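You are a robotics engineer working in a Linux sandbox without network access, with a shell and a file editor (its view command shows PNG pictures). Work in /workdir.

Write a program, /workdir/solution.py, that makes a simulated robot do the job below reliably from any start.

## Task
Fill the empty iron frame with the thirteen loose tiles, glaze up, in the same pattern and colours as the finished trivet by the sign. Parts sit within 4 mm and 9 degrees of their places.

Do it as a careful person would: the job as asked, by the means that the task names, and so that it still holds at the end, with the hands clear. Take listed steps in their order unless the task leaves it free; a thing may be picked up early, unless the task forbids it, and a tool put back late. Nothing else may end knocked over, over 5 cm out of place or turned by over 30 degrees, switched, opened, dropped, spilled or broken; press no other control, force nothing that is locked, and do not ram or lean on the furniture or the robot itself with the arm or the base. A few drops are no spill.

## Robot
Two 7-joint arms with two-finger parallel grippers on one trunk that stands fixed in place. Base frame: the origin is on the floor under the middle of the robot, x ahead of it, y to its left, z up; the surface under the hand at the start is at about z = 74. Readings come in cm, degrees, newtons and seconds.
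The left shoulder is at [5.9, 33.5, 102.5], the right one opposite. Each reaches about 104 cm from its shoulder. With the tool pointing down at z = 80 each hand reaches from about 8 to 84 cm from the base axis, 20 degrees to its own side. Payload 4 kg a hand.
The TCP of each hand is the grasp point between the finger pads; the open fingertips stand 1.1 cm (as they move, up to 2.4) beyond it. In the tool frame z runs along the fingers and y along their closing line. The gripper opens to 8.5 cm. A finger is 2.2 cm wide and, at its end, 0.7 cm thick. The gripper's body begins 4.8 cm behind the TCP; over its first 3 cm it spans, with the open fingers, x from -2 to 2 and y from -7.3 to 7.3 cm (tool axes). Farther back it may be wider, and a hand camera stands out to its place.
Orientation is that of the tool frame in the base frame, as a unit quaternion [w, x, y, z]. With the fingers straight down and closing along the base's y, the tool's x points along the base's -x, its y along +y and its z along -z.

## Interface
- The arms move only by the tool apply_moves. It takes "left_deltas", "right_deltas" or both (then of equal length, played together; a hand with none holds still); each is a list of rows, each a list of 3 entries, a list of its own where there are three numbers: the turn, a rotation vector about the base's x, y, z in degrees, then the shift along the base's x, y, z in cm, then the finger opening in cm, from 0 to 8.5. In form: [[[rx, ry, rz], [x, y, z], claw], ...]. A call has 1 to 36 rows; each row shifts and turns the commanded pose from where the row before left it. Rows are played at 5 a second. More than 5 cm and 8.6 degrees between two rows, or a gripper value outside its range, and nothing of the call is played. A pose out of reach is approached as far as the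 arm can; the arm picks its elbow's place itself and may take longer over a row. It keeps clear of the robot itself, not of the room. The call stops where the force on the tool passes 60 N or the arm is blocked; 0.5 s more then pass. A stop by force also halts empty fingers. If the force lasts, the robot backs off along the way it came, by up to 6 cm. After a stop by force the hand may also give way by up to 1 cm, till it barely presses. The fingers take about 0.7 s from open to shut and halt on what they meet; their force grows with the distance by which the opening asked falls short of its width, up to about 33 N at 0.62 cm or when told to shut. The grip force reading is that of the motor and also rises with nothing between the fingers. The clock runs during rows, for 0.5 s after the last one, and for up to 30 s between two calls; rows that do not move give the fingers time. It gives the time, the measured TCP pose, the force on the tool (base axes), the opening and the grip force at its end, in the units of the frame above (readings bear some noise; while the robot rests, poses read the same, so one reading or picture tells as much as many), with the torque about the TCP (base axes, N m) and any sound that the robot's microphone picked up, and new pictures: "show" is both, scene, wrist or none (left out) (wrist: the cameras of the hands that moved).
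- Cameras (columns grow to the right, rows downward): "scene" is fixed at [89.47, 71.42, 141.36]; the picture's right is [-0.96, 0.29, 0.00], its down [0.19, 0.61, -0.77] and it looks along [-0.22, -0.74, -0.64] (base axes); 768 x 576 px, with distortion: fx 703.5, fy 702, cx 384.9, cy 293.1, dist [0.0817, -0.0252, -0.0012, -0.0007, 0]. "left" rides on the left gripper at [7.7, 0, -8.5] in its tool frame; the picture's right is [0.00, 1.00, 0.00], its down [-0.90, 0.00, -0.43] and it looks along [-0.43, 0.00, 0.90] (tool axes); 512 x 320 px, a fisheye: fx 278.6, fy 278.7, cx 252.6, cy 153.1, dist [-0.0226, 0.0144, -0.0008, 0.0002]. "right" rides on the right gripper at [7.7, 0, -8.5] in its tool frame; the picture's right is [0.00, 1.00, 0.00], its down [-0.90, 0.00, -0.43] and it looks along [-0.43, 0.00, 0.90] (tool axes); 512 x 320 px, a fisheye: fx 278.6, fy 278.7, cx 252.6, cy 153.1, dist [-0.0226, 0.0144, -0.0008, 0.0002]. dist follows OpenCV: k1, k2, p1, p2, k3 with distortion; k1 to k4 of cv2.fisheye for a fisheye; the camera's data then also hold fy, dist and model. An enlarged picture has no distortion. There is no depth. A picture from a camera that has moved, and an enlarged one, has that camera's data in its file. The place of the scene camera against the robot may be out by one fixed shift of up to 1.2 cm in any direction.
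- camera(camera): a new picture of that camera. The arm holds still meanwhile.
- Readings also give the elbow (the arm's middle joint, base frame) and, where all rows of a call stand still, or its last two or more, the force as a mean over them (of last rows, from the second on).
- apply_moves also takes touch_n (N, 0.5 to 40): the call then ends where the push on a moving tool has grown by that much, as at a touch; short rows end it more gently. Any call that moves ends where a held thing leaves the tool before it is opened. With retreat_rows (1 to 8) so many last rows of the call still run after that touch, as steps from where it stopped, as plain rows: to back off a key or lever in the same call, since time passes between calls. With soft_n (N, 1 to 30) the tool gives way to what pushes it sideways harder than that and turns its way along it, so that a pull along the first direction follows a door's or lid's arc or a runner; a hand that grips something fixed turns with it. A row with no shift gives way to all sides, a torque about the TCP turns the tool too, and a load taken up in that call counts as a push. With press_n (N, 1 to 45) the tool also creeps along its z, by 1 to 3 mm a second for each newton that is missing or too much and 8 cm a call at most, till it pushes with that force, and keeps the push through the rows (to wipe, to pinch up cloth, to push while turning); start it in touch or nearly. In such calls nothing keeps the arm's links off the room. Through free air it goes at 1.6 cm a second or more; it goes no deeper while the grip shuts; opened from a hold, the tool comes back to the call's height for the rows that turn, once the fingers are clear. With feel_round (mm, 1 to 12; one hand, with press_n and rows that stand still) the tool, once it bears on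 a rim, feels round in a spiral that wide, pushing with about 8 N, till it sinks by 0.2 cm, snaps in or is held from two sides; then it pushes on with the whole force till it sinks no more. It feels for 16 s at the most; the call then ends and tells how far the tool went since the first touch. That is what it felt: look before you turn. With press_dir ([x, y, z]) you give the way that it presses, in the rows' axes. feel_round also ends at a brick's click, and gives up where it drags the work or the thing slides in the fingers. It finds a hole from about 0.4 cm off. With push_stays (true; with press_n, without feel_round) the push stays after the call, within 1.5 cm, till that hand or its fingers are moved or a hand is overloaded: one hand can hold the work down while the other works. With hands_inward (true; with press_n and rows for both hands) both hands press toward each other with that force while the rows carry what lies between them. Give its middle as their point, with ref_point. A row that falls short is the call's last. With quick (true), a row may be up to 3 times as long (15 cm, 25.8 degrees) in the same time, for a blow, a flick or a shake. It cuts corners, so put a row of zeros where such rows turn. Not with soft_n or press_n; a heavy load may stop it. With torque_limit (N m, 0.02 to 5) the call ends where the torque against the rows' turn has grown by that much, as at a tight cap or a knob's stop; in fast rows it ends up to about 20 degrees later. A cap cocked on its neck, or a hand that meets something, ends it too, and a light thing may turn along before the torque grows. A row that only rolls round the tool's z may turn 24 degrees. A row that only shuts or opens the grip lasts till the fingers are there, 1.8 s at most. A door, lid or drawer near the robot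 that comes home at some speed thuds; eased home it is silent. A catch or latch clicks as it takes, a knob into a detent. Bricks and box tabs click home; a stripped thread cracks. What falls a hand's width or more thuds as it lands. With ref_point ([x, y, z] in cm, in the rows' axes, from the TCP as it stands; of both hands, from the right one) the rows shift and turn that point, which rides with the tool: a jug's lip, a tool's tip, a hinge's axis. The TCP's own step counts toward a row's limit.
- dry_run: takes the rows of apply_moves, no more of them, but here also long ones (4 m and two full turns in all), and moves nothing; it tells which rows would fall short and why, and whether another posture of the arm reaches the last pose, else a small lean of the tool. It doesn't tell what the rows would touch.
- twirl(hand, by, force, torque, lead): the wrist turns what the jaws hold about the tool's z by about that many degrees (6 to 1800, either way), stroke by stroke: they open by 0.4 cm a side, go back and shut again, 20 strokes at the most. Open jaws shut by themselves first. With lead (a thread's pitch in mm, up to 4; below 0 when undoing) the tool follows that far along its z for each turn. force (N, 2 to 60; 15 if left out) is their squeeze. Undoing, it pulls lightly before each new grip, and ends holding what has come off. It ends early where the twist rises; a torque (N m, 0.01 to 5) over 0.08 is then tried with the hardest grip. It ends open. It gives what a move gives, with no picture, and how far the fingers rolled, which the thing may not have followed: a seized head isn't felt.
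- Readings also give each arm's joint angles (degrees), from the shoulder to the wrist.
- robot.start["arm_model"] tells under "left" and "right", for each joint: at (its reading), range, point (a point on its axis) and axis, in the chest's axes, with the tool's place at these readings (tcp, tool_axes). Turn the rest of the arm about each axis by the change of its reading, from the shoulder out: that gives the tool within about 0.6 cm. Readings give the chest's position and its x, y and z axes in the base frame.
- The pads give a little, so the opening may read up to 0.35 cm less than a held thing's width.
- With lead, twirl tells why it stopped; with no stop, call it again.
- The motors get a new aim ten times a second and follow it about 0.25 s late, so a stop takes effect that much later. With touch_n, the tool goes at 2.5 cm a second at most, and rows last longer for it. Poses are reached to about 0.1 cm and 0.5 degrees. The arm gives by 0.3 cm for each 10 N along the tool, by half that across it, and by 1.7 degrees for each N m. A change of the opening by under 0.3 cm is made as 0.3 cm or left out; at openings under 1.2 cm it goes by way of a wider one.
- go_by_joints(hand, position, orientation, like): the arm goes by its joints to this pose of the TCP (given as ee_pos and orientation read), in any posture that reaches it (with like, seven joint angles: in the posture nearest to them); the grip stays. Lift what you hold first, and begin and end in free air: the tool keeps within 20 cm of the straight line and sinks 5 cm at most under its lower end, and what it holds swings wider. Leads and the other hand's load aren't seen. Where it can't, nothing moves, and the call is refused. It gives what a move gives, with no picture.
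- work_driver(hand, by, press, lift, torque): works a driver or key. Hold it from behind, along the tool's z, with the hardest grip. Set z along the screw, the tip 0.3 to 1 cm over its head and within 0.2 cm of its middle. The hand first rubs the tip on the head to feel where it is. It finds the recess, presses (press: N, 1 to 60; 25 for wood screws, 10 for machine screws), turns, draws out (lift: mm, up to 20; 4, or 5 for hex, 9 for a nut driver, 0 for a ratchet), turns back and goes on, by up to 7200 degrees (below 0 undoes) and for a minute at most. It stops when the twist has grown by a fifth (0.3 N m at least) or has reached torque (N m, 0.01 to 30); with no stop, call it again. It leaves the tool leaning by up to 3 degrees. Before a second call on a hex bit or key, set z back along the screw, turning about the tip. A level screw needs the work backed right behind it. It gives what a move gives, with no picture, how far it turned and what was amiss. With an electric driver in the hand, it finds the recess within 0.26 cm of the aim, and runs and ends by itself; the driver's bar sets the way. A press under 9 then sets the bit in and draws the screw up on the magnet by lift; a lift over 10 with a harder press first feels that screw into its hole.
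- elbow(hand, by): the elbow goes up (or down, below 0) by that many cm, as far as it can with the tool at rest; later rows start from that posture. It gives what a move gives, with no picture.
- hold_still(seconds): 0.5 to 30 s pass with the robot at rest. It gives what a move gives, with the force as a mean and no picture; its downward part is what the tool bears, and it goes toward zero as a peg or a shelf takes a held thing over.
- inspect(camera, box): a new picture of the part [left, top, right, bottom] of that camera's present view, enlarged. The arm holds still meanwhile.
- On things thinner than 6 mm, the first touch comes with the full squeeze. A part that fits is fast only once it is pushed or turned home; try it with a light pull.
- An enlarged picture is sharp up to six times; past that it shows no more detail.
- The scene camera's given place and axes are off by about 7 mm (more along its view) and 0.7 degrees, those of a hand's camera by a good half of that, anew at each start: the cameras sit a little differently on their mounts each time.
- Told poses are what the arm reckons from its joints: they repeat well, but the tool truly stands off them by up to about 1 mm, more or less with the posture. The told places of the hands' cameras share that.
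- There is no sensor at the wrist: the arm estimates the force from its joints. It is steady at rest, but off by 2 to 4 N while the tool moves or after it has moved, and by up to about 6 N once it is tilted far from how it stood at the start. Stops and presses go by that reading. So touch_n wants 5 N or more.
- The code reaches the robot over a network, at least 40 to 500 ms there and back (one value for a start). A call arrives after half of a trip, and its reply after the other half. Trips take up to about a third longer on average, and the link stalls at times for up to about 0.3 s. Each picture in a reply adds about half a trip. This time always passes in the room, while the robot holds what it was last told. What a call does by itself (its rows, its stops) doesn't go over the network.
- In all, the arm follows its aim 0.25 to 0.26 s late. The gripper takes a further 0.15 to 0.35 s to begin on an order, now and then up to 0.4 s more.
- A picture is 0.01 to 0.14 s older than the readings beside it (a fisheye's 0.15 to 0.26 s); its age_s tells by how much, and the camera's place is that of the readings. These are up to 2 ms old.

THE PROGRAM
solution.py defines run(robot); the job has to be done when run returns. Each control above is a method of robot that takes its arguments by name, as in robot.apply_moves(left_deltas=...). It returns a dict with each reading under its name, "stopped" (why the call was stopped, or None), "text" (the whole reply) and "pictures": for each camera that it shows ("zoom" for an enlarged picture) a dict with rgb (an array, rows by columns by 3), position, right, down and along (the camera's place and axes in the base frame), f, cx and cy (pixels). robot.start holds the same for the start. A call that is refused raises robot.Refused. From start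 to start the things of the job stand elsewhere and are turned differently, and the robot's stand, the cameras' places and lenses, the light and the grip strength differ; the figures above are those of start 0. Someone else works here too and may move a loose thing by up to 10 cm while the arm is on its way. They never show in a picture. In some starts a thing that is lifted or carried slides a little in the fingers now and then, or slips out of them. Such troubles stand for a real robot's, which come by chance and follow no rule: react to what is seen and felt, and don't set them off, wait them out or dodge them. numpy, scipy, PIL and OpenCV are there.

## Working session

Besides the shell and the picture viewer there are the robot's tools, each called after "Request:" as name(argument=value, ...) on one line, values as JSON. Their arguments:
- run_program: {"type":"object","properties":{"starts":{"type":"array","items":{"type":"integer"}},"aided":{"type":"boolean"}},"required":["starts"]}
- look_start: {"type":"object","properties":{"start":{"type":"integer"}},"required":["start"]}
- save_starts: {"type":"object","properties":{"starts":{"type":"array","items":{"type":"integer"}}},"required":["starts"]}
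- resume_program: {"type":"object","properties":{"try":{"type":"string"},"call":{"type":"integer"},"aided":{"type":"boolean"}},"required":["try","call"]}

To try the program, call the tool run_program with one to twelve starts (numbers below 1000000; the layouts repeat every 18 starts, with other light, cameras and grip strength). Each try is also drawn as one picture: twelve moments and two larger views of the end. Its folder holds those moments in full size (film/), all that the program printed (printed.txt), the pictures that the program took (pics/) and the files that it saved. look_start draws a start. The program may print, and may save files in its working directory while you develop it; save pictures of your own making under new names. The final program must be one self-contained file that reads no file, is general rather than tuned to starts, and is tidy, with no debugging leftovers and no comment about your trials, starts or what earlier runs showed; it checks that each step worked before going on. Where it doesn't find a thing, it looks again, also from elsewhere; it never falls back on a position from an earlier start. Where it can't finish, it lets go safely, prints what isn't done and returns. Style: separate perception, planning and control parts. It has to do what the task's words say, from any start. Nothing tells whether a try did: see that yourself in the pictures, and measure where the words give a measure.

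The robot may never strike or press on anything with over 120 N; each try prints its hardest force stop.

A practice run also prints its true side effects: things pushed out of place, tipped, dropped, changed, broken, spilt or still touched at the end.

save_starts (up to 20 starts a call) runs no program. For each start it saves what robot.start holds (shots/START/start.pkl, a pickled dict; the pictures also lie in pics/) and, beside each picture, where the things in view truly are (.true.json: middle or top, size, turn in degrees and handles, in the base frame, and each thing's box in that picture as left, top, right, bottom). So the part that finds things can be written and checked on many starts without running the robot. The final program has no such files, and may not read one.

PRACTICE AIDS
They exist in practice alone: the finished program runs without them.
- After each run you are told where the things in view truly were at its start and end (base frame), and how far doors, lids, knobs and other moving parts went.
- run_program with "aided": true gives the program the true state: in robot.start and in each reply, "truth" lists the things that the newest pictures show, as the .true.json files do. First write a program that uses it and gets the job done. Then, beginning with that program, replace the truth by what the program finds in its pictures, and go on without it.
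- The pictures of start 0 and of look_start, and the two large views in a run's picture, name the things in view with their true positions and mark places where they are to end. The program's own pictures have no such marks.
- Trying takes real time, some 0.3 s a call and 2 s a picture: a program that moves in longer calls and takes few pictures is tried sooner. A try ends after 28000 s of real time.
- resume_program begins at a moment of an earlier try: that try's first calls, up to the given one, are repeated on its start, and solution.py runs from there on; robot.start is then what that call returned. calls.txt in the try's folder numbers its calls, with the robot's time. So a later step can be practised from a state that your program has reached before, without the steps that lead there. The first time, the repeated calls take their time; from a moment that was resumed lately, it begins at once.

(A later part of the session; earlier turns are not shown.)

```bash
cd /workdir && cat src/b_perception.py
```

```text
# ======================================================================================
# Perception
# ======================================================================================

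# Spread of a first guess along x, y, z (cm) and about them (degrees).
LEVEL = (1.0, 1.0, 0.3, 0.1, 0.1, 10.0)
FREE = (1.0, 1.0, 1.0, 10.0, 10.0, 10.0)
SEATED = (1.0, 1.0, 0.02, 0.1, 0.1, 10.0)
TINTS = {"blue": 0.25, "green": 0.15, "yellow": 1.1, "white": 4.5, "clay": 0.22}
GLAZES = ("blue", "green", "yellow", "white")
RESTING_HEIGHTS = TABLE + np.array([TILE_HEIGHT, MOSAIC_TOP, MOSAIC_TOP + TILE_HEIGHT])
TILTS = [turn(np.append(polar(tilt, bearing), 0.0))
         for tilt, count in ((0, 1), (20, 6), (38, 9), (58, 13)) for bearing in np.arange(count) * 360 / count]
# Stages of the search for a tile in any pose: how many poses are kept, their steps, the steps' size and the facets'.
SOLID_SEARCH = ((3000, 6, 0.8, 0.8), (600, 20, 0.5, 0.8), (100, 60, 0.25, 0.55), (12, 150, 0.08, 0.3))
FAINT_SCORE, SURE_SCORE = 0.35, 0.68
LEVEL_TILT = 6.0


class View:
    """An enlarged picture of a hand's camera, with the camera's corrected pose."""

    def __init__(self, picture, lift, mount, opening):
        axes = np.column_stack([picture[name] for name in ("right", "down", "along")])
        self.told = raised(rigid(Rotation.from_matrix(axes).as_matrix(), picture["position"]), lift)
        self.pose = self.told @ mount
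        self.focal, self.centre = picture["f"], np.array([picture["cx"], picture["cy"]])
        self.rgb = np.asarray(picture["rgb"], np.float32)
        self.light = 255 * (self.rgb / 255) ** 2.1  # edges blur evenly to both sides on this scale
        self.opening = opening

    def project(self, points):
        local = (points - self.pose[:3, 3]) @ self.pose[:3, :3]
        return self.centre + self.focal * local[..., :2] / np.maximum(local[..., 2:], 1e-3)

    def level_plane(self, z):
        """The level plane at height z, with its origin on the camera's axis."""
        return rigid(None, self.pose[:3, 3] + self.pose[:3, 2] * (z - self.pose[2, 3]) / self.pose[2, 2])

    def settled(self, pose, z):
        """The level pose at height z that lies on the same line of sight."""
        eye = self.pose[:3, 3]
        return flat_pose(*(eye + (pose[:3, 3] - eye) * (z - eye[2]) / (pose[2, 3] - eye[2])), yaw_of(pose))

    def slant(self, plane):
        """The angle between a plane's normal and the way to the camera."""
        way = self.pose[:3, 3] - plane[:3, 3]
        return np.degrees(np.arccos(np.clip(plane[:3, 2] @ way / np.linalg.norm(way), -1.0, 1.0)))

    def pixels_per_cm(self, point):
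        return self.focal / max((point - self.pose[:3, 3]) @ self.pose[:3, 2], 1.0)

    @staticmethod
    def sample(pixels, image):
        return cv2.remap(image, pixels.astype(np.float32), None, cv2.INTER_LINEAR, borderMode=cv2.BORDER_REPLICATE)

    def sees(self, points):
        """Which points lie in the picture and are not behind the hand."""
        pixels = self.project(points)
        inside = np.all((pixels > 3) & (pixels < np.array(self.rgb.shape[1::-1]) - 4), axis=1)
        to_tool = CAMERA_IN_TOOL @ np.linalg.inv(self.told)
        eye = transform(to_tool, self.pose[:3, 3])
        rays = transform(to_tool, points) - eye + 1e-9
        cuts = (hand_boxes(self.opening)[None] - eye) / rays[:, None, None]
        enter, leave = cuts.min(axis=2).max(axis=2), cuts.max(axis=2).min(axis=2)
        return inside & ~((enter < leave) & (enter > 0) & (enter < 1)).any(axis=1)

    def colours_at(self, points):
        """The picture's colours at those points that it shows."""
        pixels = self.project(points)[self.sees(points)]
        return self.sample(pixels[None], self.rgb)[0] if len(pixels) else np.zeros((0, 3), np.float32)

    def face_on(self, plane, half, step):
        """A plane, `half` steps to each side of its origin, as a picture with columns along its x and rows along its y."""
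        columns, rows = np.meshgrid(*[step * np.arange(-half, half + 1)] * 2)
        points = transform(plane, np.dstack([columns, rows, np.zeros(rows.shape)]))
        shrink = step * self.pixels_per_cm(plane[:3, 3])
        return self.sample(self.project(points), cv2.GaussianBlur(self.rgb, (0, 0), max(0.4 * shrink, 0.3)))


@dataclass
class Fit:
    """A shape laid over a picture: the share of its outline that is `seen`, the share of that which lies on edges,
    and the same weighted by their strength."""
    shape: Shape
    pose: np.ndarray
    seen: float = 0.0
    support: float = 0.0
    strength: float = 0.0


def edge_strength(slopes, profiles):
    return slopes / (slopes + 0.054 * (maximum_filter1d(profiles.mean(axis=2), 13, axis=1) + 10))


def glaze_response(profiles, window, steps_per_cm, bands):
    """How much each step of outward profiles looks like the rim of a glaze: plain inside, its side `bands` wide."""
    edges = edge_strength(np.linalg.norm(gaussian_filter1d(profiles, 1.4, axis=1, order=1), axis=2), profiles)
    inner = int(max(0.15 * steps_per_cm, 4))
    second = np.array([np.interp(window + band, np.arange(len(row)), row) for band, row in zip(bands, edges)])
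    clutter = maximum_filter1d(edges, inner, axis=1)[:, window - 7 - inner // 2]
    return (edges[:, window] + second - clutter) / 2


def rim_response(profiles, window, steps_per_cm):
    """The same for the frame's outer edge: sharper than a shadow, and with no other edge a rim's width farther out."""
    fine, coarse = (gaussian_filter1d(profiles.mean(axis=2), width, axis=1, order=1) for width in (1.4, 0.15 * steps_per_cm))
    edges = edge_strength(2.5 * np.maximum(fine - np.maximum(coarse, 0), 0), profiles)
    beyond = maximum_filter1d(edges, int(0.25 * steps_per_cm) + 1, axis=1)[:, window + int(RIM_WIDTH * steps_per_cm)]
    return edges[:, window] * (1 - beyond)


def edge_offsets(view, shape, pose, reach):
    """For each mark on the outline: its point, outward normal, the best edge along it, and that edge's strength."""
    upper, lower = transform(pose, shape.upper_marks), transform(pose, shape.lower_marks)
    half_runs = shape.mark_directions @ pose[:3, :3].T * shape.mark_lengths[:, None] / 2
    runs = (view.project(upper + half_runs) - view.project(upper - half_runs)) / 2
    normals = runs[:, ::-1] * [-1, 1] / np.maximum(np.linalg.norm(runs, axis=1), 1e-6)[:, None]
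    bands = 2 * ((view.project(lower) - view.project(upper)) * normals).sum(axis=1).clip(0.0, 60.0)
    points = np.where(bands[:, None] > 0, lower, upper) if shape is FRAME else upper

    steps_per_cm = 2 * view.pixels_per_cm(pose[:3, 3])
    span = int(max(reach * steps_per_cm, 3))
    lead = span + int(0.7 * steps_per_cm + bands.max()) + 16
    steps = np.arange(-lead, lead + 1) / 2
    pixels = (view.project(points)[:, None, None] + steps[None, None, :, None] * normals[:, None, None]
              + np.linspace(-1, 1, 7)[None, :, None, None] * runs[:, None, None])
    profiles = view.sample(pixels.reshape(-1, len(steps), 2), view.light).reshape(len(points), 7, -1, 3).mean(axis=1)
    window = np.arange(lead - span, lead + span + 1)
    response = (rim_response(profiles, window, steps_per_cm) if shape is FRAME
                else glaze_response(profiles, window, steps_per_cm, bands))
    response = response - 0.03 * np.linspace(-1, 1, len(window)) ** 2
    best = response[:, 1:-1].argmax(axis=1) + 1
    before, peak, after = (response[np.arange(len(best)), best + k] for k in (-1, 0, 1))
    fraction = ((after - before) / (2 * np.maximum(2 * peak - before - after, 1e-6))).clip(-1, 1)
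    is_peak = (peak >= before) & (peak >= after)
    return points, normals, steps[window[best]] + fraction / 2, np.where(is_peak, peak, 0.0)


def behind_mosaic(view, frame, points):
    """Which points of a frame's outline its tiles may hide."""
    rays = view.pose[:3, 3] - points
    crossings = points + rays * (TABLE + MOSAIC_TOP - points[:, 2:]) / rays[:, 2:]
    return np.abs(transform(np.linalg.inv(frame), crossings)[:, :2]).max(axis=1) < PATTERN_HALF + 0.1


def fit_outline(view, shape, guess, spread, reach=0.3):
    """Move a shape from a guess, at most about `reach` away, until its outline lies on the picture's edges."""
    pose, prior = guess.copy(), np.diag(1 / np.array(spread) ** 2)
    for width in (reach, 0.6 * reach, 0.3 * reach, 0.06, 0.04):
        points, normals, offsets, strengths = edge_offsets(view, shape, pose, width)
        visible = view.sees(points) & ~(behind_mosaic(view, pose, points) if shape is FRAME else np.False_)
        usable = visible & (strengths > 0.12)
        scale = view.pixels_per_cm(pose[:3, 3])
        moves = [np.eye(3)[k] for k in range(3)] + [np.cross(np.radians(np.eye(3)[k]), points - pose[:3, 3])
                                                    for k in range(3)]
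        jacobian = np.column_stack([((view.project(points + 0.01 * move) - view.project(points)) * normals).sum(axis=1)
                                    for move in moves]) / 0.01
        drift = np.concatenate([pose[:3, 3] - guess[:3, 3], turn_vector(pose[:3, :3] @ guess[:3, :3].T)])
        step, tolerance = np.zeros(6), max(0.02 * scale, 0.8)
        for cutoff in np.geomspace(max(width * scale, tolerance), tolerance, 6):
            weights = usable / (1 + ((offsets - jacobian @ step) / cutoff) ** 2) ** 2 / tolerance ** 2
            step = np.linalg.solve((jacobian.T * weights) @ jacobian + prior,
                                   (jacobian.T * weights) @ offsets - prior @ drift)
        pose = rigid(turn(step[3:]) @ pose[:3, :3], pose[:3, 3] + step[:3])
    on_edge = usable & (np.abs(offsets - jacobian @ step) < 1.5 * tolerance)
    count = max(visible.sum(), 1)
    return Fit(shape, pose, visible.mean(), on_edge.sum() / count, strengths[on_edge].sum() / count)


def tint(rgb, colour):
    """How much each pixel looks like a colour, on a scale that doesn't depend on the exposure."""
    red, green, blue = np.moveaxis(np.log(np.asarray(rgb, np.float32) + 12), -1, 0)
    if colour == "blue":
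        return blue - np.maximum(red, green)
    if colour == "green":
        return green - np.maximum(red, blue)
    if colour == "yellow":
        return np.minimum(red, green) - blue
    if colour == "white":
        return np.minimum(red, np.minimum(green, blue))
    if colour == "clay":
        return red - green
    return -0.25 * np.maximum(red, np.maximum(green, blue))


def match_outline(view, shape, colour, plane, radius, step):
    """Scores and poses in a plane, up to `radius` from its origin, where the shape encloses that colour; best first."""
    margin, count = int(shape.radius / step) + 2, 2 * int(radius / step) + 1
    image = cv2.GaussianBlur(tint(view.face_on(plane, count // 2 + margin, step), colour), (0, 0), 0.7)
    slopes = np.array([cv2.Sobel(image, -1, 1, 0), cv2.Sobel(image, -1, 0, 1)]) / 8
    slopes /= np.sqrt((slopes ** 2).sum(axis=0) + 0.06 ** 2)
    best, best_yaw = np.full((count, count), -1.0, np.float32), np.zeros((count, count))
    for yaw in np.linspace(0, shape.period, int(np.radians(shape.period) * shape.radius / step / 1.3), endpoint=False):
        rotation = turn([0, 0, yaw])[:2, :2]
        cells = np.rint(shape.upper_marks[:, :2] @ rotation.T / step).astype(int) + margin
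        inward = (-shape.mark_normals[:, :2] @ rotation.T / len(cells)).astype(np.float32)
        score = np.zeros((count, count), np.float32)
        for (column, row), (along_x, along_y) in zip(cells, inward):
            part = slopes[:, row:row + count, column:column + count]
            score += along_x * part[0] + along_y * part[1]
        better = score > best
        best[better], best_yaw[better] = score[better], yaw
    rows, columns = np.nonzero((best == maximum_filter(best, int(2.0 / step) | 1)) & (best > 0.25))
    return [(score, plane @ flat_pose(step * (column - count // 2), step * (row - count // 2), 0, best_yaw[row, column]))
            for score, row, column in sorted(zip(best[rows, columns], rows, columns), reverse=True)]


def face_colours(view, shape, pose):
    return view.colours_at(transform(pose, shape.face))


def side_colours(view, shape, pose):
    """The picture's colours on those sides of a tile that point both up and toward the camera."""
    points = transform(pose, at_height(shape.lower_marks[:, :2], -TILE_HEIGHT / 2))
    normals = shape.mark_normals @ pose[:3, :3].T
    rays = view.pose[:3, 3] - points
    facing = (normals * rays).sum(axis=1) > 0.3 * np.linalg.norm(rays, axis=1)
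    return view.colours_at(points[facing & (normals[:, 2] > 0.25)])


def shows(rgb, colour):
    """Which pixels show a colour. Yellow also has the tint of clay, and both are as bright as white."""
    others = {"clay": ["yellow"], "white": ["clay"]}.get(colour, [])
    return np.all([tint(rgb, colour) > TINTS[colour]] + [tint(rgb, other) <= TINTS[other] for other in others], axis=0)


def share(pixels, colour):
    return float(np.mean(shows(pixels, colour))) if len(pixels) else 0.0


def may_show(view, tile, pose):
    """Whether a pose's face has the tile's colour, or glare, and its raised sides are of clay.
    In the shade, white shows only as a lack of colour."""
    face, sides = face_colours(view, tile.shape, pose), side_colours(view, tile.shape, pose)
    if len(sides) > 3 and share(sides, "clay") < 0.5:
        return False
    if tile.colour == "white":
        return sum(share(face, colour) for colour in TINTS if colour != "white") < 0.4
    return share(face, tile.colour) + share(face, "white") > 0.6


def solve_mount(views, poses, z):
    """From several views of one tile at height z: the camera's offset from its told place, and the worst misfit."""
    in_camera = [np.linalg.inv(view.pose) @ pose for view, pose in zip(views, poses)]

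    def errors(values):
        mount, tile = rigid(turn(values[3:6]), values[:3]), flat_pose(*values[6:8], z, values[8])
        parts = [values[:6] / 0.4]
        for view, seen in zip(views, in_camera):
            camera = view.told @ mount
            pose = camera @ seen
            parts.append((pose[:3, 3] - tile[:3, 3]) @ camera[:3, :3] / [0.02, 0.02, 0.06])
            parts.append(turn_vector(pose[:3, :3] @ tile[:3, :3].T) / [0.6, 0.6, 0.15])
        return np.concatenate(parts)

    result = least_squares(errors, [0.0] * 6 + [*poses[0][:2, 3], yaw_of(poses[0])], loss="soft_l1")
    return rigid(turn(result.x[3:6]), result.x[:3]), float(np.abs(result.fun[6:]).max())


@dataclass(eq=False)
class Tile:
    shape: Shape
    colour: str
    pose: np.ndarray
    score: float = 1.0

    def __str__(self):
        return f"{self.colour} {self.shape.name}"

    def lies_as(self, other, distance=0.9):
        """Whether another sighting shows the same tile, level, in about the same place."""
        return (self.colour == other.colour and np.linalg.norm(self.pose[:3, 3] - other.pose[:3, 3]) < distance
                and abs(wrap(yaw_of(self.pose) - yaw_of(other.pose), self.shape.period)) < 12.0
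                and tilt_of(other.pose) < LEVEL_TILT)


@dataclass(eq=False)
class Slot:
    """The place of one tile in the frame. Slots are filled in the order of their `rank`."""
    shape: Shape
    colour: str
    place: np.ndarray
    rank: int
    filled: bool = False

    def takes(self, tile):
        return self.shape is tile.shape and self.colour == tile.colour

    def misfit(self, frame, pose):
        """How far a pose is from this slot: sideways, in turn, in height and in tilt."""
        goal = frame @ self.place
        return np.abs([apart(pose, goal), wrap(yaw_of(pose) - yaw_of(goal), self.shape.period),
                       pose[2, 3] - goal[2, 3], tilt_of(pose)])

    def holds(self, frame, pose):
        return bool(np.all(self.misfit(frame, pose) < [0.32, 7.0, 0.25, 4.5]))


@dataclass
class Scene:
    """What is known of the table: the frame to fill, the finished trivet and the tiles not yet in place."""
    frame: np.ndarray = None
    trivet: np.ndarray = None
    slots: list = field(default_factory=list)
    loose: list = field(default_factory=list)

    def open_slots(self):
        return [slot for slot in self.slots if not slot.filled]

    def is_astray(self, tile):
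        """Whether a loose tile lies otherwise than flat on the table."""
        return (tilt_of(tile.pose) > LEVEL_TILT or tile.pose[2, 3] > TABLE + TILE_HEIGHT + 0.7
                or within_frame(self.frame, tile.pose, 1.0))

    def unseen(self, *held):
        """The kinds of tile that have more open slots than known tiles."""
        lack = collections.Counter((slot.shape, slot.colour) for slot in self.open_slots())
        return list(lack - collections.Counter((tile.shape, tile.colour) for tile in [*self.loose, *held]))

    def skyline(self, *held):
        """The height of the highest thing on the table. An unseen tile might stand on edge on the mosaic."""
        least = TABLE + MOSAIC_TOP + (2 * STAR_RADIUS if self.unseen(*held) else 0.0)
        return max([least] + [tile.shape.top(tile.pose) for tile in self.loose])

    def known_poses(self, colour):
        """Where the tiles of a colour are known to lie, loose or in the frame."""
        return ([tile.pose for tile in self.loose if tile.colour == colour]
                + [self.frame @ slot.place for slot in self.slots if slot.filled and slot.colour == colour])


def sight_tiles(view, plane, radius, step):
    """What may be tiles near a plane. Those with a sure score lie about in it, and in full view."""
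    tiles = [Tile(shape, colour, pose, score) for shape, colour in TILE_KINDS
             for score, pose in match_outline(view, shape, colour, plane, radius, step)
             if score > FAINT_SCORE and view.sees(transform(pose, shape.upper_marks)).mean() > 0.9]
    return [tile for tile in tiles if tile.score > SURE_SCORE
            or share(face_colours(view, tile.shape, tile.pose), tile.colour) > 0.5]


def sight_clay(view):
    """Patches nearly under the camera, as (area, place), that show more bare clay than a level tile's sides can."""
    plane, step = rigid(None, (*view.pose[:2, 3], TABLE + MOSAIC_TOP)), 0.1
    half = int(0.7 * (view.pose[2, 3] - plane[2, 3]) / step)
    image = cv2.GaussianBlur(view.face_on(plane, half, step), (0, 0), 1.0)
    mask = (tint(image, "clay") > TINTS["clay"]) & (tint(image, "yellow") < 0.7) & (image[..., 0] > 0.6 * np.median(image))
    mask = cv2.morphologyEx(mask.astype(np.uint8), cv2.MORPH_OPEN, cv2.getStructuringElement(cv2.MORPH_ELLIPSE, (11, 11)))
    _, _, stats, middles = cv2.connectedComponentsWithStats(mask)
    patches = [(area * step ** 2, shifted(plane, [*step * (middle - half), 0.0]))
               for area, middle in zip(stats[1:, cv2.CC_STAT_AREA], middles[1:]) if np.linalg.norm(middle - half) < half]
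    return [(area, place) for area, place in patches if view.sees(place[None, :3, 3])[0]]


def distinct(tiles):
    """One sighting of each tile; earlier ones in the list win."""
    kept = []
    for tile in tiles:
        if not any(other.colour == tile.colour and apart(other.pose, tile.pose) < 2.0 for other in kept):
            kept.append(tile)
    return kept


def likeliest(sightings, known):
    """Sightings, best first, that tiles of their kind at `known` poses don't explain."""
    def worth(tile):
        face = transform(tile.pose, tile.shape.face)
        covered = sum(np.mean(tile.shape.depth_of(transform(np.linalg.inv(pose), face)) > 0) for pose in known)
        return tile.score - 0.3 * covered

    return sorted((tile for tile in sightings if worth(tile) > FAINT_SCORE), key=worth, reverse=True)


def fit_tile(view, tile, radius, others=()):
    """The best fit of a tile, tilted in any way, near where it is thought to be and not on one of the `others`."""
    def is_new(pose):
        return all(apart(pose, other) > 1.0 for other in others)

    def best_of(guesses):
        fits = [fit_outline(view, tile.shape, guess, FREE) for guess in guesses]
        fits = [fit for fit in fits if fit.seen > 0.3 and is_new(fit.pose) and may_show(view, tile, fit.pose)]
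        fits = [fit for fit in fits if view.slant(fit.pose) < 68.0]
        return max(fits, key=lambda fit: fit.support, default=Fit(tile.shape, tile.pose))

    def best_matches(planes, colour, step, count):
        hits = [hit for plane in planes for hit in match_outline(view, tile.shape, colour, plane, radius, step)]
        return [pose for _, pose in sorted(hits, key=lambda hit: -hit[0]) if is_new(pose)][:count]

    best = best_of([tile.pose] + [pose for colour in sorted({tile.colour, "white"})  # glare can whiten any glaze
                                  for pose in best_matches([tile.pose], colour, 0.1, 1)])
    if best.support < 0.85:
        planes = [rigid(tilt, view.settled(tile.pose, tile.pose[2, 3] + rise)[:3, 3])
                  for tilt in TILTS for rise in (-1.1, 0.0, 1.1)]
        planes = [plane for plane in planes if view.slant(plane) < 62.0]
        tilted = best_of([best.pose] + best_matches(planes, tile.colour, 0.15, 8))
        if tilted.support > best.support + 0.08:
            return tilted
    return best


def level_if_likely(view, free, guess, heights):
    """The pose of a free fit, made level and set at one of `heights`, unless the picture says otherwise."""
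    level = max((fit_outline(view, free.shape, pose, LEVEL) for pose in (levelled(free.pose, free.pose[2, 3]), guess)
                 if tilt_of(pose) < 2.0), key=lambda fit: fit.support)
    doubt = 0.017 * np.linalg.norm(level.pose[:3, 3] - view.pose[:3, 3])
    height = next((z for z in heights if abs(z - level.pose[2, 3]) < doubt), None)
    allowance = 0.03 if height is None else 0.1 / free.seen ** 2
    if level.support < free.support - allowance or apart(level.pose, free.pose) > 1.0 or tilt_of(free.pose) > 30:
        return free.pose
    return view.settled(level.pose, height or level.pose[2, 3])


def locate_tile(view, tile, radius=1.0, heights=RESTING_HEIGHTS, others=(), support=0.75):
    """The exact pose of a tile whose glaze shows, or None."""
    free = fit_tile(view, tile, radius, others)
    if free.support < support:
        return None
    pose = alike(tile.shape, level_if_likely(view, free, tile.pose, heights), tile.pose)
    return pose if tile.shape.bottom(pose) > TABLE - 0.7 else None


def evidence(view, tile, others):
    """A picture in two layers that tell, from -1 to 1, how well each pixel would suit a tile's clay and its glaze.
    Deep shade tells nothing, and neither does white, nor the glaze of `others` of the same colour."""
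    rgb = cv2.GaussianBlur(view.rgb, (0, 0), 1.0)
    lit, clay, own = rgb.max(axis=2) > 0.4 * np.median(rgb), shows(rgb, "clay"), shows(rgb, tile.colour)
    foreign = np.any([shows(rgb, colour) for colour in TINTS if colour not in (tile.colour, "white")], axis=0)
    against = np.maximum(foreign, 0.5 * (lit & ~own & (tile.colour != "white")))
    in_favour = (own & (tile.colour != "white")).astype(np.uint8)
    for pose in others:
        outline = view.project(transform(pose, at_height(inset(tile.shape.outline, -0.2), 0.0)))
        cv2.fillPoly(in_favour, [np.rint(outline.clip(-1e4, 1e4)).astype(np.int32)], 0)
    return np.dstack([lit * np.where(clay, 1.0, -1.0), in_favour - against]).astype(np.float32)


def match_solid(views, tile, others=()):
    """Search all ways in which a tile may lie near a place for the one that best explains several views.
    Gives the tile, scored by the share of it that looks as it should, and the area of that share."""
    shape, place, random = tile.shape, tile.pose[:3, 3], np.random.default_rng(0)
    rotations = Rotation.random(SOLID_SEARCH[0][0], random).as_matrix()
    middles = place + random.uniform(-1.0, 1.0, (len(rotations), 3)) * [1.5, 1.5, 2.0]
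    scores, sharp = np.zeros(len(rotations)), [evidence(view, tile, others) for view in views]
    for count, steps, size, spacing in SOLID_SEARCH:
        points, normals, glazed = shape.facets(spacing)
        pictures = [cv2.GaussianBlur(picture, (0, 0), (size / 2 + 0.03) * view.pixels_per_cm(place))
                    for view, picture in zip(views, sharp)]
        best = np.argsort(-scores)[:count]
        rotations, middles, scores, totals = rotations[best], middles[best], np.full(count, -np.inf), np.zeros(count)
        for step in range(steps):
            tried_rotations = turn(random.normal(size=(count, 3)) * 14 * size * (step > 0)) @ rotations
            tried_middles = middles + random.normal(size=(count, 3)) * size / 2 * (step > 0)
            placed = (points - shape.middle) @ tried_rotations.transpose(0, 2, 1) + tried_middles[:, None]
            score = -20.0 * (np.maximum(TABLE - placed[..., 2].min(axis=1), 0.0)
                             + np.maximum(np.linalg.norm((tried_middles - place)[:, :2], axis=1) - 3.0, 0.0))
            total = np.zeros(count)
            for view, picture in zip(views, pictures):
                way = (view.pose[:3, 3] - place) / np.linalg.norm(view.pose[:3, 3] - place)
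                areas = np.maximum(way @ tried_rotations @ normals.T, 0.0) / len(views)
                values = view.sample(view.project(placed), picture)
                score += (areas * np.where(glazed, values[..., 1], values[..., 0])).sum(axis=1)
                total += areas @ (~glazed | (tile.colour != "white"))
            better = score > scores
            for kept, tried in ((rotations, tried_rotations), (middles, tried_middles), (scores, score), (totals, total)):
                kept[better] = tried[better]
    best = scores.argmax()
    pose = rigid(rotations[best], middles[best] - rotations[best] @ shape.middle)
    return replace(tile, pose=pose, score=scores[best] / totals[best]), scores[best]


def glance_at_slot(view, frame, slot):
    """Whether a slot, seen from high above, is "bare", holds its tile ("seated"), or is "unclear"."""
    pixels = face_colours(view, slot.shape, frame @ slot.place)
    if sum(share(pixels, colour) for colour in GLAZES) < 0.1 and len(pixels):
        return "bare"
    fit = fit_outline(view, slot.shape, frame @ slot.place, SEATED)
    seated = share(pixels, slot.colour) > 0.95 and fit.support > 0.6 and slot.holds(frame, fit.pose)
    return "seated" if seated else "unclear"


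def locate_frame(view, guess, radius):
    """The exact pose of the frame, if it lies within `radius` of a guess; else None."""
    guesses = [pose for _, pose in match_outline(view, FRAME, "iron", guess, radius, 0.2)[:1]] + [guess]
    fits = [fit_outline(view, FRAME, pose, LEVEL, reach) for pose in guesses for reach in (0.3, 0.9)]
    best = max(fits, key=lambda fit: fit.strength * fit.seen)
    if best.support < 0.7 or best.seen < 0.2 or abs(best.pose[2, 3] - TABLE - FRAME_RIM) > 0.5:
        return None
    return view.settled(alike(FRAME, best.pose, guess), TABLE + FRAME_RIM)


def frame_stands_at(view, frame):
    """Whether the frame's sides, in both directions, show about where they should."""
    points, _, _, strengths = edge_offsets(view, FRAME, frame, 0.5)
    visible = view.sees(points) & ~behind_mosaic(view, frame, points)
    along_x = np.abs(FRAME.mark_directions[:, 0]) > 0.5
    return all(np.mean(strengths[marks] > 0.2) > 0.3 for marks in (visible & along_x, visible & ~along_x)
               if marks.sum() > 6)


def read_trivets(view, stars):
    """For each star with a whole rosette round it: the pose of that trivet's frame and its petals' colours."""
    for star in stars:
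        middle = raised(view.settled(star, TABLE + MOSAIC_TOP), FRAME_RIM - MOSAIC_TOP)
        choices = [middle, middle @ flat_pose(0, 0, 0, 45)]
        petals = [face_colours(view, PETAL, middle @ place_in_frame(PETAL_ORIGIN, 45 * k)) for k in range(8)]
        corners = [np.concatenate([face_colours(view, CORNER, frame @ place_in_frame(CORNER_ORIGIN, 90 * k))
                                   for k in range(4)]) for frame in choices]
        if min(map(len, petals)) < 20 or min(map(len, corners)) < 100:
            continue
        shades = np.array([[np.percentile(tint(petal, colour), 25) for colour in ("blue", "green")] for petal in petals])
        if shades.max(axis=1).min() > 0.15:
            turned = int(np.argmax([np.mean(tint(corner, "white")) for corner in corners]))
            yield choices[turned], [("blue", "green")[k] for k in np.roll(shades.argmax(axis=1), -turned)]


def make_slots(petal_colours):
    """Corners and star go in while there is room to set them down; the petals are then guided by them."""
    return ([Slot(CORNER, "white", place_in_frame(CORNER_ORIGIN, 90 * k), 0) for k in range(4)]
            + [Slot(STAR, "yellow", place_in_frame((0.0, 0.0), 0), 1)]
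            + [Slot(PETAL, colour, place_in_frame(PETAL_ORIGIN, 45 * k), 3 - k % 2)
               for k, colour in enumerate(petal_colours)])
```

```bash
cd /workdir && cat src/d_control.py; cat t53.py
```

```text
# ======================================================================================
# Control
# ======================================================================================

MAX_ROWS = 36
ROW_TURN = 8.0
SQUEEZE = 0.7
EASY_POSTURE = [0.0, 20.0, 0.0, 100.0, 0.0, 60.0, 0.0]


class Arm:
    """One arm with its gripper and camera."""

    def __init__(self, robot, side):
        self.robot, self.side = robot, side
        self.sign = 1.0 if side == "left" else -1.0
        self.lens = robot.start["pictures"][side]
        self.reach = Reach(side, np.add(robot.start["chest position"], robot.start["arm_model"][side]["point"][1]))
        self.lift, self.mount, self.calibrated = 0.0, np.eye(4), False
        self.read(robot.start)
        self.claw = min(self.opening, 8.5)

    def read(self, reply):
        w, x, y, z = reply[f"{self.side}_orientation"]
        self.tool = raised(rigid(Rotation.from_quat([x, y, z, w]).as_matrix(), reply[f"{self.side}_ee_pos"]), self.lift)
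        self.opening, self.joints = reply[f"{self.side}_width"], reply[f"{self.side}_joint angles"]

    def correct(self, lift, mount):
        """From now on, reckon with the readings' error in height and the camera's offset on its mount."""
        self.tool, self.lift, self.mount, self.calibrated = raised(self.tool, lift), lift, mount, True

    def call(self, control, **arguments):
        try:
            return getattr(self.robot, control)(**arguments)
        except self.robot.Refused as refusal:
            raise Setback(f"the robot refused {control}: {refusal}") from refusal

    def fingertip_height(self, tool=None):
        """The height of the hand's lowest point."""
        return hand_bottom(self.tool if tool is None else tool, self.opening)

    def with_fingertips_at(self, tool, z):
        return raised(tool, z - self.fingertip_height(tool))

    def holds(self):
        return self.opening > self.claw + 0.3

    def contorted(self):
        """Whether the wrist has folded over or the elbow has swung far aside."""
        return self.joints[5] < 5 or abs(self.joints[2]) > 65 or abs(self.joints[4]) > 80

    def unwound_heading(self, tool):
        """The heading, counted so that the wrist never turns through its stop."""
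        return wrap(heading_of(tool) + 25 * self.sign) - 25 * self.sign

    def poses_between(self, start, goal, stride):
        first, last = self.unwound_heading(start), self.unwound_heading(goal)
        bearing = turn([0, 0, -first]) @ start[:3, :3]
        swing = turn_vector(turn([0, 0, -last]) @ goal[:3, :3] @ bearing.T)
        shift = goal[:3, 3] - start[:3, 3]
        count = int(max(1, np.ceil(np.linalg.norm(shift) / stride),
                        np.ceil(np.linalg.norm(np.abs(swing) + [0, 0, abs(last - first)]) / ROW_TURN)))
        return [rigid(turn([0, 0, first + part * (last - first)]) @ turn(part * swing) @ bearing, start[:3, 3] + part * shift)
                for part in np.arange(1, count + 1) / count]

    def course(self, goal, stride):
        """The poses, one for each row, on the straight way to a goal. The heading turns far only with an eased wrist."""
        stops = [self.tool, goal]
        if abs(self.unwound_heading(goal) - self.unwound_heading(self.tool)) > 20.0:
            stops[1:1] = [eased(stop) for stop in stops if tilt_of(np.linalg.inv(stop) @ eased(stop)) > 12.0]
        return [pose for start, end in zip(stops, stops[1:]) for pose in self.poses_between(start, end, stride)]

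    def rows_to(self, goal, stride):
        poses = [self.tool] + self.course(goal, stride)
        return [[turn_vector(after[:3, :3] @ before[:3, :3].T).tolist(), (after - before)[:3, 3].tolist(), self.claw]
                for before, after in zip(poses, poses[1:])]

    def still_rows(self, count):
        return [[[0.0, 0.0, 0.0], [0.0, 0.0, 0.0], self.claw]] * count

    def play(self, rows, **options):
        """Play rows; tells why the robot stopped, or None."""
        for first in range(0, len(rows), MAX_ROWS):
            reply = self.call("apply_moves", **{f"{self.side}_deltas": rows[first:first + MAX_ROWS]}, **options)
            self.read(reply)
            if reply["stopped"]:
                return reply["stopped"]
        return None

    def travel(self, goal, stride=4.0, claw=None):
        """Go through free air, and come to rest."""
        self.claw = self.claw if claw is None else float(np.clip(claw, 0.0, 8.5))
        stopped = self.play(self.rows_to(goal, stride) + self.still_rows(2))
        if stopped:
            raise Setback(f"the {self.side} arm was stopped: {stopped}")
        if np.linalg.norm(self.tool[:3, 3] - goal[:3, 3]) > 1.5:
            raise Setback(f"the {self.side} arm fell short of its goal")

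    def unfold_to(self, goal):
        """Go to a pose by the joints, into an easy posture."""
        x, y, z, w = Rotation.from_matrix(goal[:3, :3]).as_quat().tolist()
        self.read(self.call("go_by_joints", hand=self.side, position=raised(goal, -self.lift)[:3, 3].tolist(),
                            orientation=[w, x, y, z], like=EASY_POSTURE))

    def feel_to(self, goal, stride=0.4, force=7.0):
        """Go slowly to a pose; tells whether it got there without being stopped."""
        return self.play(self.rows_to(goal, stride) + self.still_rows(1), touch_n=force) is None

    def set_claw(self, opening):
        self.claw = float(np.clip(opening, 0.0, 8.5))
        self.play(self.still_rows(2))

    def look(self, point, radius):
        """An enlarged picture of what lies within `radius` of a point."""
        local = transform(np.linalg.inv(self.tool @ CAMERA_IN_TOOL @ self.mount), point)
        ends = (local[:2] + radius * np.array([[-1, 0], [1, 0], [0, -1], [0, 1]])) / max(local[2], 3.0)
        lengths = np.maximum(np.linalg.norm(ends, axis=1, keepdims=True), 1e-6)
        pixels = self.lens["f"] * ends * np.arctan(lengths) / lengths + [self.lens["cx"], self.lens["cy"]]
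        size = np.array(self.lens["rgb"].shape[1::-1])
        low = np.clip(pixels.min(axis=0), 0, size - 16)
        high = np.clip(pixels.max(axis=0), low + 16, size)
        reply = self.call("inspect", camera=self.side, box=[int(edge) for edge in (*low, *high)])
        return View(reply["pictures"]["zoom"], self.lift, self.mount, self.opening)


from t38 import *
from t27 import reaches
S=shots('013_start117'); ks=[k for k,s in enumerate(S) if 'follow_clay' in s['chain']][-6:]
sc=Scene(frame=flat_pose(69.82,4.4,76.3,88.4),trivet=flat_pose(92,10,76.3,0),slots=make_slots(['green','blue']*4))
T=[t for k in ks for t in S[k]['truth'] if 'tile' in t['name'] and t['tilt']<3]
for s in sc.slots: s.filled=any(apart(truth_pose(t)[1],sc.frame@s.place)<.5 for t in T)
print([s.filled for s in sc.slots])
tile,_=match_solid([view_of(dec(S[k])) for k in ks],Tile(PETAL,'blue',flat_pose(70.72,8.46,77,0)),sc.known_poses('blue')); sc.loose=[tile]
print(desc(tile.pose),tile.shape.top(tile.pose),tile.shape.bottom(tile.pose)); pickle.dump(tile.pose,open('tmp/p117.pkl','wb'))
t0=time.time(); m=Planner(sc,reaches).set_aside(tile); print(m and (m.pinch,desc(m.spot),m.cost),time.time()-t0)
ims=[cv2.resize(draw(view_of(dec(S[k])),[Fit(PETAL,tile.pose)],1),(400,400)) for k in ks[:3]]; mont(ims,'tmp/m.png',3)
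```

```bash
cd /workdir && cat src/e_job.py
```

```text
# ======================================================================================
# The job
# ======================================================================================

MAX_ROUNDS, MAX_MOVES, MAX_HINTS = 30, 25, 4
TRAVEL_HEIGHT = TABLE + 6.0
CARRY_ROOM = 0.8

# Hand, place of its camera and heading. The main views cover the table; the others see it from elsewhere.
MAIN_VIEWS = (("left", (76, 20, 111), 0), ("left", (52, 20, 111), 0),
              ("right", (52, -17, 111), 0), ("right", (76, -17, 111), 0))
OTHER_VIEWS = (("right", (64, -34, 108), -20), ("right", (38, -12, 108), 0), ("right", (66, -4, 112), 20),
               ("left", (38, 16, 108), 0), ("left", (64, 36, 108), 20), ("left", (80, 8, 106), -20))
# Turn from the outward heading, lean, and place of the TCP from a tile, along the heading, across it and up.
CALIBRATION_VIEWS = ((0, 25, (-2, 5, 11)), (90, 0, (0, 0, 6)), (0, 0, (0, -3, 4.5)), (-90, 0, (0, 0, 6)))
# Turn from the outward heading, lean, and place of the camera from a point, outward and across.
TOP_VIEW, SLANT_VIEW = (0, 25, (-2, 0)), (0, 10, (9, 0))
SIDE_VIEWS = (TOP_VIEW, (90, 0, (0, 14)), (-90, 0, (0, -14)), (0, 0, (12, 0)), (0, 40, (-14, 0)), (90, 15, (-13, 4)))


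@contextlib.contextmanager
def surviving_setbacks():
    try:
        yield
    except Setback as setback:
        print(f"Setback: {setback}.")


class Job:
    def __init__(self, robot):
        self.arms = {side: Arm(robot, side) for side in ("left", "right")}
        self.arm = self.arms["left"]
        self.scene = Scene()
        self.planner = Planner(self.scene, {side: arm.reach for side, arm in self.arms.items()})
        self.held = None
        self.undisturbed = True

    # ---------------------------------------------------------------------------- hands

    def rise(self, height=TRAVEL_HEIGHT):
        if self.arm.fingertip_height() < height - 0.5:
            self.arm.travel(self.arm.with_fingertips_at(eased(self.arm.tool), height), stride=1.5)

    def park(self):
        arm = self.arm
        home = rigid(tool_rotation(0, 0), (42.0, 40.0 * arm.sign, 98.0))
        if arm.contorted():
            self.rise(TABLE + 16.0)
            arm.unfold_to(home)
        elif apart(arm.tool, home) > 2.0:
            arm.travel(home)

    def use(self, side):
        """Work with one arm, with the other out of its way."""
        if side != self.arm.side or self.arm.contorted():
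            self.park()
        self.arm = self.arms[side]
        return self.arm

    def use_for(self, point):
        """Go on with the same arm, unless a point lies well on the other one's side."""
        return self.use(self.arm.side if point[1] * self.arm.sign > -8.0 else "left" if point[1] > 0 else "right")

    # ---------------------------------------------------------------------------- calibration

    def calibrate(self, side):
        """Learn the camera's place by seeing a petal from four sides, and the table's height by touching it."""
        viewpoints = [point for point in MAIN_VIEWS + OTHER_VIEWS if point[0] == side]
        for viewpoint in sorted(viewpoints, key=lambda point: abs(point[1][0] - 55)):
            tiles = [tile for tile in self.look_at_table(*viewpoint)[1] if tile.score > SURE_SCORE]
            arm, stars = self.arm, [tile.pose for tile in tiles if tile.shape is STAR]
            petals = [tile for tile in tiles if tile.shape is PETAL
                      and all(apart(tile.pose, star) > 6.0 for star in stars)
                      and np.linalg.norm(tile.pose[:2, 3] - arm.reach.shoulder[:2]) < 68]
            for tile in sorted(petals, key=lambda tile: np.linalg.norm(tile.pose[:2, 3] - (60.0, 12.0 * arm.sign)))[:2]:
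                if self.calibrate_on(tile):
                    return
        raise Setback(f"the {side} hand found no tile to set its camera by")

    def calibrate_on(self, tile):
        arm, views, poses = self.arm, [], []
        outward = arm.reach.outward(tile.pose[:3, 3])
        for twist, lean, offset in CALIBRATION_VIEWS:
            heading = outward + twist * arm.sign
            arm.travel(rigid(tool_rotation(heading, lean), tile.pose[:3, 3] + turn([0, 0, heading]) @ offset), claw=8.5)
            views.append(arm.look(tile.pose[:3, 3], 4.8 if poses else 6.0))
            fit = fit_tile(views[-1], tile, 2.5)
            if fit.support < 0.85:
                return False
            poses.append(alike(tile.shape, fit.pose, tile.pose))
            tile.pose = levelled(poses[-1], poses[-1][2, 3])
        above = rigid(tool_rotation(outward, 0), np.mean([pose[:3, 3] for pose in poses], axis=0) + [0, 0, 4.7])
        arm.travel(above, claw=0.0)
        touched = not arm.feel_to(raised(above, -4.2), stride=0.25)
        top = arm.fingertip_height()
        arm.travel(raised(above, 2.5))
        mount, misfit = solve_mount(views, poses, top)
        if touched and misfit < 4.0:
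            arm.correct(TABLE + TILE_HEIGHT - top, mount)
        return arm.calibrated

    # ---------------------------------------------------------------------------- looking

    def look_at_table(self, side, eye, heading):
        arm = self.use(side)
        arm.travel(tool_for_eye(eye, heading, 25), claw=8.5)
        view = arm.look(np.append(eye[:2] + polar(8.0, heading), TABLE), 30.0)
        return view, sight_tiles(view, view.level_plane(TABLE + TILE_HEIGHT), 30.0, 0.2)

    def look_down(self, point, height, radius, viewpoint=TOP_VIEW):
        """A picture of a point by the hand at work, from `height` above it and as near a viewpoint as it reaches."""
        arm, (twist, lean, (out, across)) = self.arm, viewpoint
        outward = arm.reach.outward(point)
        tools = [tool_for_eye(point + turn([0, 0, outward]) @ [out + shift, across, height], outward + twist, lean)
                 for shift in sorted(range(-30, 21, 2), key=abs)]
        arm.travel(next(filter(arm.reach.takes, tools), tools[0]), claw=8.5)
        return arm.look(point, radius)

    def look_closely(self, tile, radius, others=()):
        """The pose of a tile that may lie in any way within `radius` of where it is thought to be, or None."""
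        view = self.look_down(tile.pose[:3, 3], 17.0, tile.shape.radius + radius + 0.5)
        pose = locate_tile(view, tile, radius, others=others)
        if pose is None or tilt_of(pose) > LEVEL_TILT or pose[2, 3] < TABLE + TILE_HEIGHT + 0.2:
            return pose
        view = self.look_down(pose[:3, 3], 15.0, tile.shape.radius + 1.5, SLANT_VIEW)  # from above, a tilt hardly shows
        second = locate_tile(view, replace(tile, pose=pose), 1.0, others=others)
        return pose if second is None else second

    def measure_frame(self, guess, radius):
        """Note the frame's pose as the hand at work sees it from above; gives that view, or None."""
        for _ in range(2):
            view = self.look_down(guess[:3, 3], 21.0, 12.5)
            frame = locate_frame(view, guess, radius)
            if frame is None or apart(frame, self.scene.trivet) < 10.0:
                return None
            if apart(frame, guess) < 3.0:
                self.scene.frame = frame
                return view
            guess = frame
        return None

    def find_frame(self, tour):
        """Find the finished trivet and the frame to be filled; gives a view of the frame from above."""
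        scene, guesses = self.scene, []
        view = None if scene.frame is None else self.measure_frame(scene.frame, 11.0)
        while view is None:
            table_view, tiles = next(tour, (None, None))
            if table_view is None:
                raise Setback("the frame or the finished trivet is not in view")
            self.note_trivet(table_view, tiles)
            guesses += match_outline(table_view, FRAME, "iron", table_view.level_plane(TABLE + FRAME_RIM), 28.0, 0.3)
            guesses.sort(key=lambda hit: hit[0])
            while view is None and scene.trivet is not None and guesses:
                score, guess = guesses.pop()
                if score > 0.5 and apart(guess, scene.trivet) > 10.0:
                    view = self.measure_frame(guess, 11.0)
        return view

    def note_trivet(self, view, tiles):
        scene = self.scene
        stars = [tile.pose for tile in tiles if tile.shape is STAR and tile.score > SURE_SCORE]
        for trivet, colours in read_trivets(view, stars):
            if scene.frame is None or apart(trivet, scene.trivet) < apart(trivet, scene.frame):
                scene.trivet, scene.slots = trivet, scene.slots or make_slots(colours)

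    def read_slots(self, view, slots):
        """Note which of these slots are filled; gives the tiles that lie at one of them, but not in it."""
        scene, strays = self.scene, []
        for slot in slots:
            glance = glance_at_slot(view, scene.frame, slot)
            if glance == "bare":
                slot.filled = False
            elif glance == "unclear" or not slot.filled:
                tile = Tile(slot.shape, slot.colour, scene.frame @ slot.place)
                tile.pose = self.look_closely(tile, 1.2)
                if tile.pose is not None and tile.pose[2, 3] > TABLE + MOSAIC_TOP - 0.4:
                    slot.filled = slot.holds(scene.frame, tile.pose)
                    strays += [] if slot.filled else [tile]
        return strays

    def in_reach(self, pose):
        return (any(arm.reach.covers(pose[:3, 3]) for arm in self.arms.values())
                and not within_frame(self.scene.trivet, pose, 1.5))

    def follow_hints(self, hints, tried):
        """Look closely at the likeliest sightings of the kinds of tile that are still unseen."""
        scene = self.scene
        for shape, colour in scene.unseen():
            for hint in distinct(likeliest([hint for hint in hints if hint.colour == colour], scene.known_poses(colour))):
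                known = scene.known_poses(colour)
                if (shape, colour) not in scene.unseen() or len(tried[colour]) >= MAX_HINTS:
                    break
                if all(apart(hint.pose, pose) > 1.5 for pose in known + tried[colour]):
                    self.use_for(hint.pose[:3, 3])
                    pose = self.look_closely(hint, 2.5, known)
                    if pose is None:
                        tried[colour].append(hint.pose)
                    else:
                        scene.loose.append(Tile(shape, colour, pose))

    def follow_clay(self, patches):
        """Look from all sides at the largest patches of bare clay, for unseen tiles that stand on edge or lie face down."""
        scene = self.scene
        tried = [tile.pose for tile in scene.loose if tilt_of(tile.pose) > LEVEL_TILT]
        for _, place in sorted(patches, key=lambda patch: -patch[0]):
            if scene.unseen() and self.in_reach(place) and all(apart(place, pose) > 4.0 for pose in tried):
                tried.append(place)
                self.use_for(place[:3, 3])
                views = [self.look_down(place[:3, 3], 18.0, 7.0, viewpoint) for viewpoint in SIDE_VIEWS]
                tile, _ = max((match_solid(views, Tile(shape, colour, place), scene.known_poses(colour))
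                               for shape, colour in scene.unseen()), key=lambda match: match[0].score * match[1])
                if tile.score > SURE_SCORE and tilt_of(tile.pose) > 2 * LEVEL_TILT:
                    scene.loose.append(tile)
                    tried.append(tile.pose)

    def survey(self):
        """Look round until the trivet, the frame and every tile are accounted for, or no new view is left."""
        scene = self.scene
        viewpoints = sorted(MAIN_VIEWS, key=lambda point: point[0] != self.arm.side) + list(OTHER_VIEWS)
        tour, second_tour = itertools.tee(self.look_at_table(*point) for point in viewpoints)
        view = self.find_frame(tour)
        earlier = [tile for tile in scene.loose if not scene.is_astray(tile)]
        scene.loose = distinct(self.read_slots(view, scene.slots))
        if not scene.open_slots():
            return
        hints = sight_tiles(view, raised(scene.frame, MOSAIC_TOP - FRAME_RIM + 0.4), 10.0, 0.15)
        patches, tried = sight_clay(view), collections.defaultdict(list)
        for count, (view, tiles) in enumerate(second_tour, 1):
            self.note_trivet(view, tiles)
            tiles = [tile for tile in tiles if self.in_reach(tile.pose)]
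            hints, patches = hints + tiles, patches + sight_clay(view)
            scene.loose = distinct(scene.loose + [tile for tile in tiles if tile.score > SURE_SCORE and not scene.is_astray(tile)
                                                  and (self.undisturbed or any(map(tile.lies_as, earlier)))])
            if count >= len(MAIN_VIEWS):
                self.follow_hints(hints, tried)
            if count in (len(MAIN_VIEWS), len(viewpoints)):
                self.follow_clay(patches)
            if not scene.unseen():
                return

    # ---------------------------------------------------------------------------- moving a tile

    def pick(self, move):
        arm, tile = self.use(move.side), move.tile
        height = max(TRAVEL_HEIGHT, self.scene.skyline() + 2.0, tile.shape.top(tile.pose) + 3.0)
        self.scene.loose.remove(tile)
        self.undisturbed = False
        self.rise(height)
        arm.travel(arm.with_fingertips_at(backed_off(tile.pose @ move.grip, APPROACH), height), claw=8.5)
        level = tilt_of(tile.pose) < LEVEL_TILT
        if level:
            pose = locate_tile(arm.look(tile.pose[:3, 3], tile.shape.radius + 1.5), tile)
            if pose is None or not tile.lies_as(replace(tile, pose=pose), 1.5):
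                raise Setback(f"the {tile} does not lie as it did")
            tile.pose = pose
        tool, opening = tile.pose @ move.grip, move.pinch.width + 2 * FINGER_ROOM
        arm.travel(backed_off(tool, APPROACH), stride=0.8, claw=opening)
        reached = arm.feel_to(tool)
        if reached:
            arm.set_claw(move.pinch.width - SQUEEZE)
        if not reached or not -0.35 < arm.opening - move.pinch.width < (0.3 if level else 0.8):
            arm.set_claw(opening)
            self.withdraw()
            raise Setback(f"the fingers did not get hold of the {tile}")
        self.held = move

    def withdraw(self):
        self.arm.travel(backed_off(self.arm.tool, 3.0), stride=1.5)

    def holds_tile(self):
        return self.held is not None and self.arm.holds()

    def check_hold(self):
        if not self.holds_tile():
            raise Setback(f"the {self.held.tile} slipped out of the fingers")

    def carry(self, goal):
        """Lift the held tile until it and the hand clear all else, however they turn, and bring it over a goal."""
        arm, move = self.arm, self.held
        end, to_tile = goal @ move.grip, np.linalg.inv(move.grip)
        depth = max(tool[2, 3] - min(move.tile.shape.bottom(tool @ to_tile), hand_bottom(tool, arm.opening))
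                    for tool in [arm.tool] + arm.course(end, 10.0))
        height = self.scene.skyline(move.tile) + CARRY_ROOM + depth
        arm.travel(raised(arm.tool, max(height - arm.tool[2, 3], 1.5)), stride=1.0)
        self.check_hold()
        arm.travel(raised(end, max(height - end[2, 3], 1.5)), stride=3.0)
        self.check_hold()

    def see_grip(self):
        """Note where the held tile really sits in the fingers; tells whether it still sits well."""
        arm, move = self.arm, self.held
        tile = replace(move.tile, pose=arm.tool @ np.linalg.inv(move.grip))
        view = arm.look(tile.pose[:3, 3], tile.shape.radius + 1.0)
        pose = locate_tile(view, tile, 0.7, [tile.pose[2, 3]], support=0.65)  # the fingers shade its edges
        if pose is None or tilt_of(pose) > 12.0:
            return False
        move.grip = np.linalg.inv(pose) @ arm.tool
        return True

    def lower_to(self, goal):
        """Lower the held tile to a goal, as far as there is room for the fingers; tells whether it got there."""
        arm, move = self.arm, self.held
        tool = goal @ move.grip
        tool = raised(tool, max(0.0, CLEARANCE - Relief(self.scene).headroom(tool, move.pinch.width)))
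        arm.feel_to(tool, stride=0.25 if move.slot else 0.4)
        self.check_hold()
        return arm.tool[2, 3] - tool[2, 3] < 0.3

    def let_go(self):
        self.arm.set_claw(self.held.pinch.width + FINGER_ROOM)
        self.held = None
        self.withdraw()

    def place(self, move):
        scene, arm, tile = self.scene, self.use(move.side), move.tile
        planned_frame, filled = scene.frame, [slot for slot in scene.slots if slot.filled]
        view = self.measure_frame(planned_frame, 1.0)
        if view is None:
            raise Setback("the frame is not where it was")
        if self.read_slots(view, filled) or not all(slot.filled for slot in filled):
            raise Setback("a tile has left its place in the frame")
        goal = scene.frame @ np.linalg.inv(planned_frame) @ move.spot
        self.pick(move)
        self.carry(goal)
        if not frame_stands_at(arm.look(scene.frame[:3, 3], 11.0), scene.frame):
            raise Setback("the frame seems to have moved")
        if not self.see_grip():
            raise Setback(f"the {tile} does not sit well in the fingers")
        for height in (1.85, 1.3):
            free = arm.feel_to(raised(goal @ move.grip, height), stride=0.25)
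            self.check_hold()
            if not free:
                raise Setback(f"the {tile} met something over its place")
        if not self.lower_to(goal):
            raise Setback(f"the {tile} did not go down into its place")
        self.let_go()
        tile.pose = goal
        pose = locate_tile(arm.look(goal[:3, 3], tile.shape.radius + 1.5), tile, 0.6)
        if pose is None or not move.slot.holds(scene.frame, pose):
            raise Setback(f"the {tile} does not lie well in its place")
        move.slot.filled = True

    def put_down(self, spot):
        """Lay the held tile on a spot of the table."""
        move = self.held
        self.carry(spot)
        if tilt_of(spot) < LEVEL_TILT:
            self.see_grip()
        self.lower_to(spot)
        self.let_go()
        self.scene.loose.append(replace(move.tile, pose=spot))

    def free_hand(self):
        """Get the hand empty and up. What it holds goes onto a free spot, else back where it lay, else straight down."""
        move = self.held
        if self.holds_tile():
            aside = self.planner.onto_table(move) or self.planner.onto_table(move, onward=False)
            for spot in [aside.spot, move.tile.pose] if aside else [move.tile.pose]:
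                with surviving_setbacks():
                    if self.holds_tile():
                        self.put_down(spot)
        if self.holds_tile():
            self.arm.feel_to(self.arm.with_fingertips_at(self.arm.tool, TABLE))
        if self.held is not None:
            self.let_go()
        self.rise(TRAVEL_HEIGHT + 5.0)

    def carry_out(self, move):
        try:
            if move.slot:
                self.place(move)
            else:
                self.pick(move)
                self.put_down(move.spot)
        except Setback:
            self.planner.blame(move)
            raise

    # ---------------------------------------------------------------------------- the whole

    def work_round(self):
        """Survey the table, then move tiles while that holds good; tells whether there was anything to do."""
        for side in ("right", "left"):
            if not self.arms[side].calibrated:
                self.calibrate(side)
        self.survey()
        moves = 0
        while (move := self.planner.next_move(self.arm.side)) is not None:
            moves += 1
            astray = self.scene.is_astray(move.tile)
            self.carry_out(move)
            if astray or moves > MAX_MOVES:
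                break
        return moves > 0

    def work(self):
        for _ in range(MAX_ROUNDS):
            with surviving_setbacks():
                self.free_hand()
                if not self.work_round():
                    break
        for step in (self.free_hand, self.park):
            with surviving_setbacks():
                step()
        missing = [f"{slot.colour} {slot.shape.name}" for slot in self.scene.open_slots()]
        print("Done." if self.scene.slots and not missing else f"Not done. Not in place: {', '.join(missing) or 'all tiles'}.")


def run(robot):
    Job(robot).work()
```

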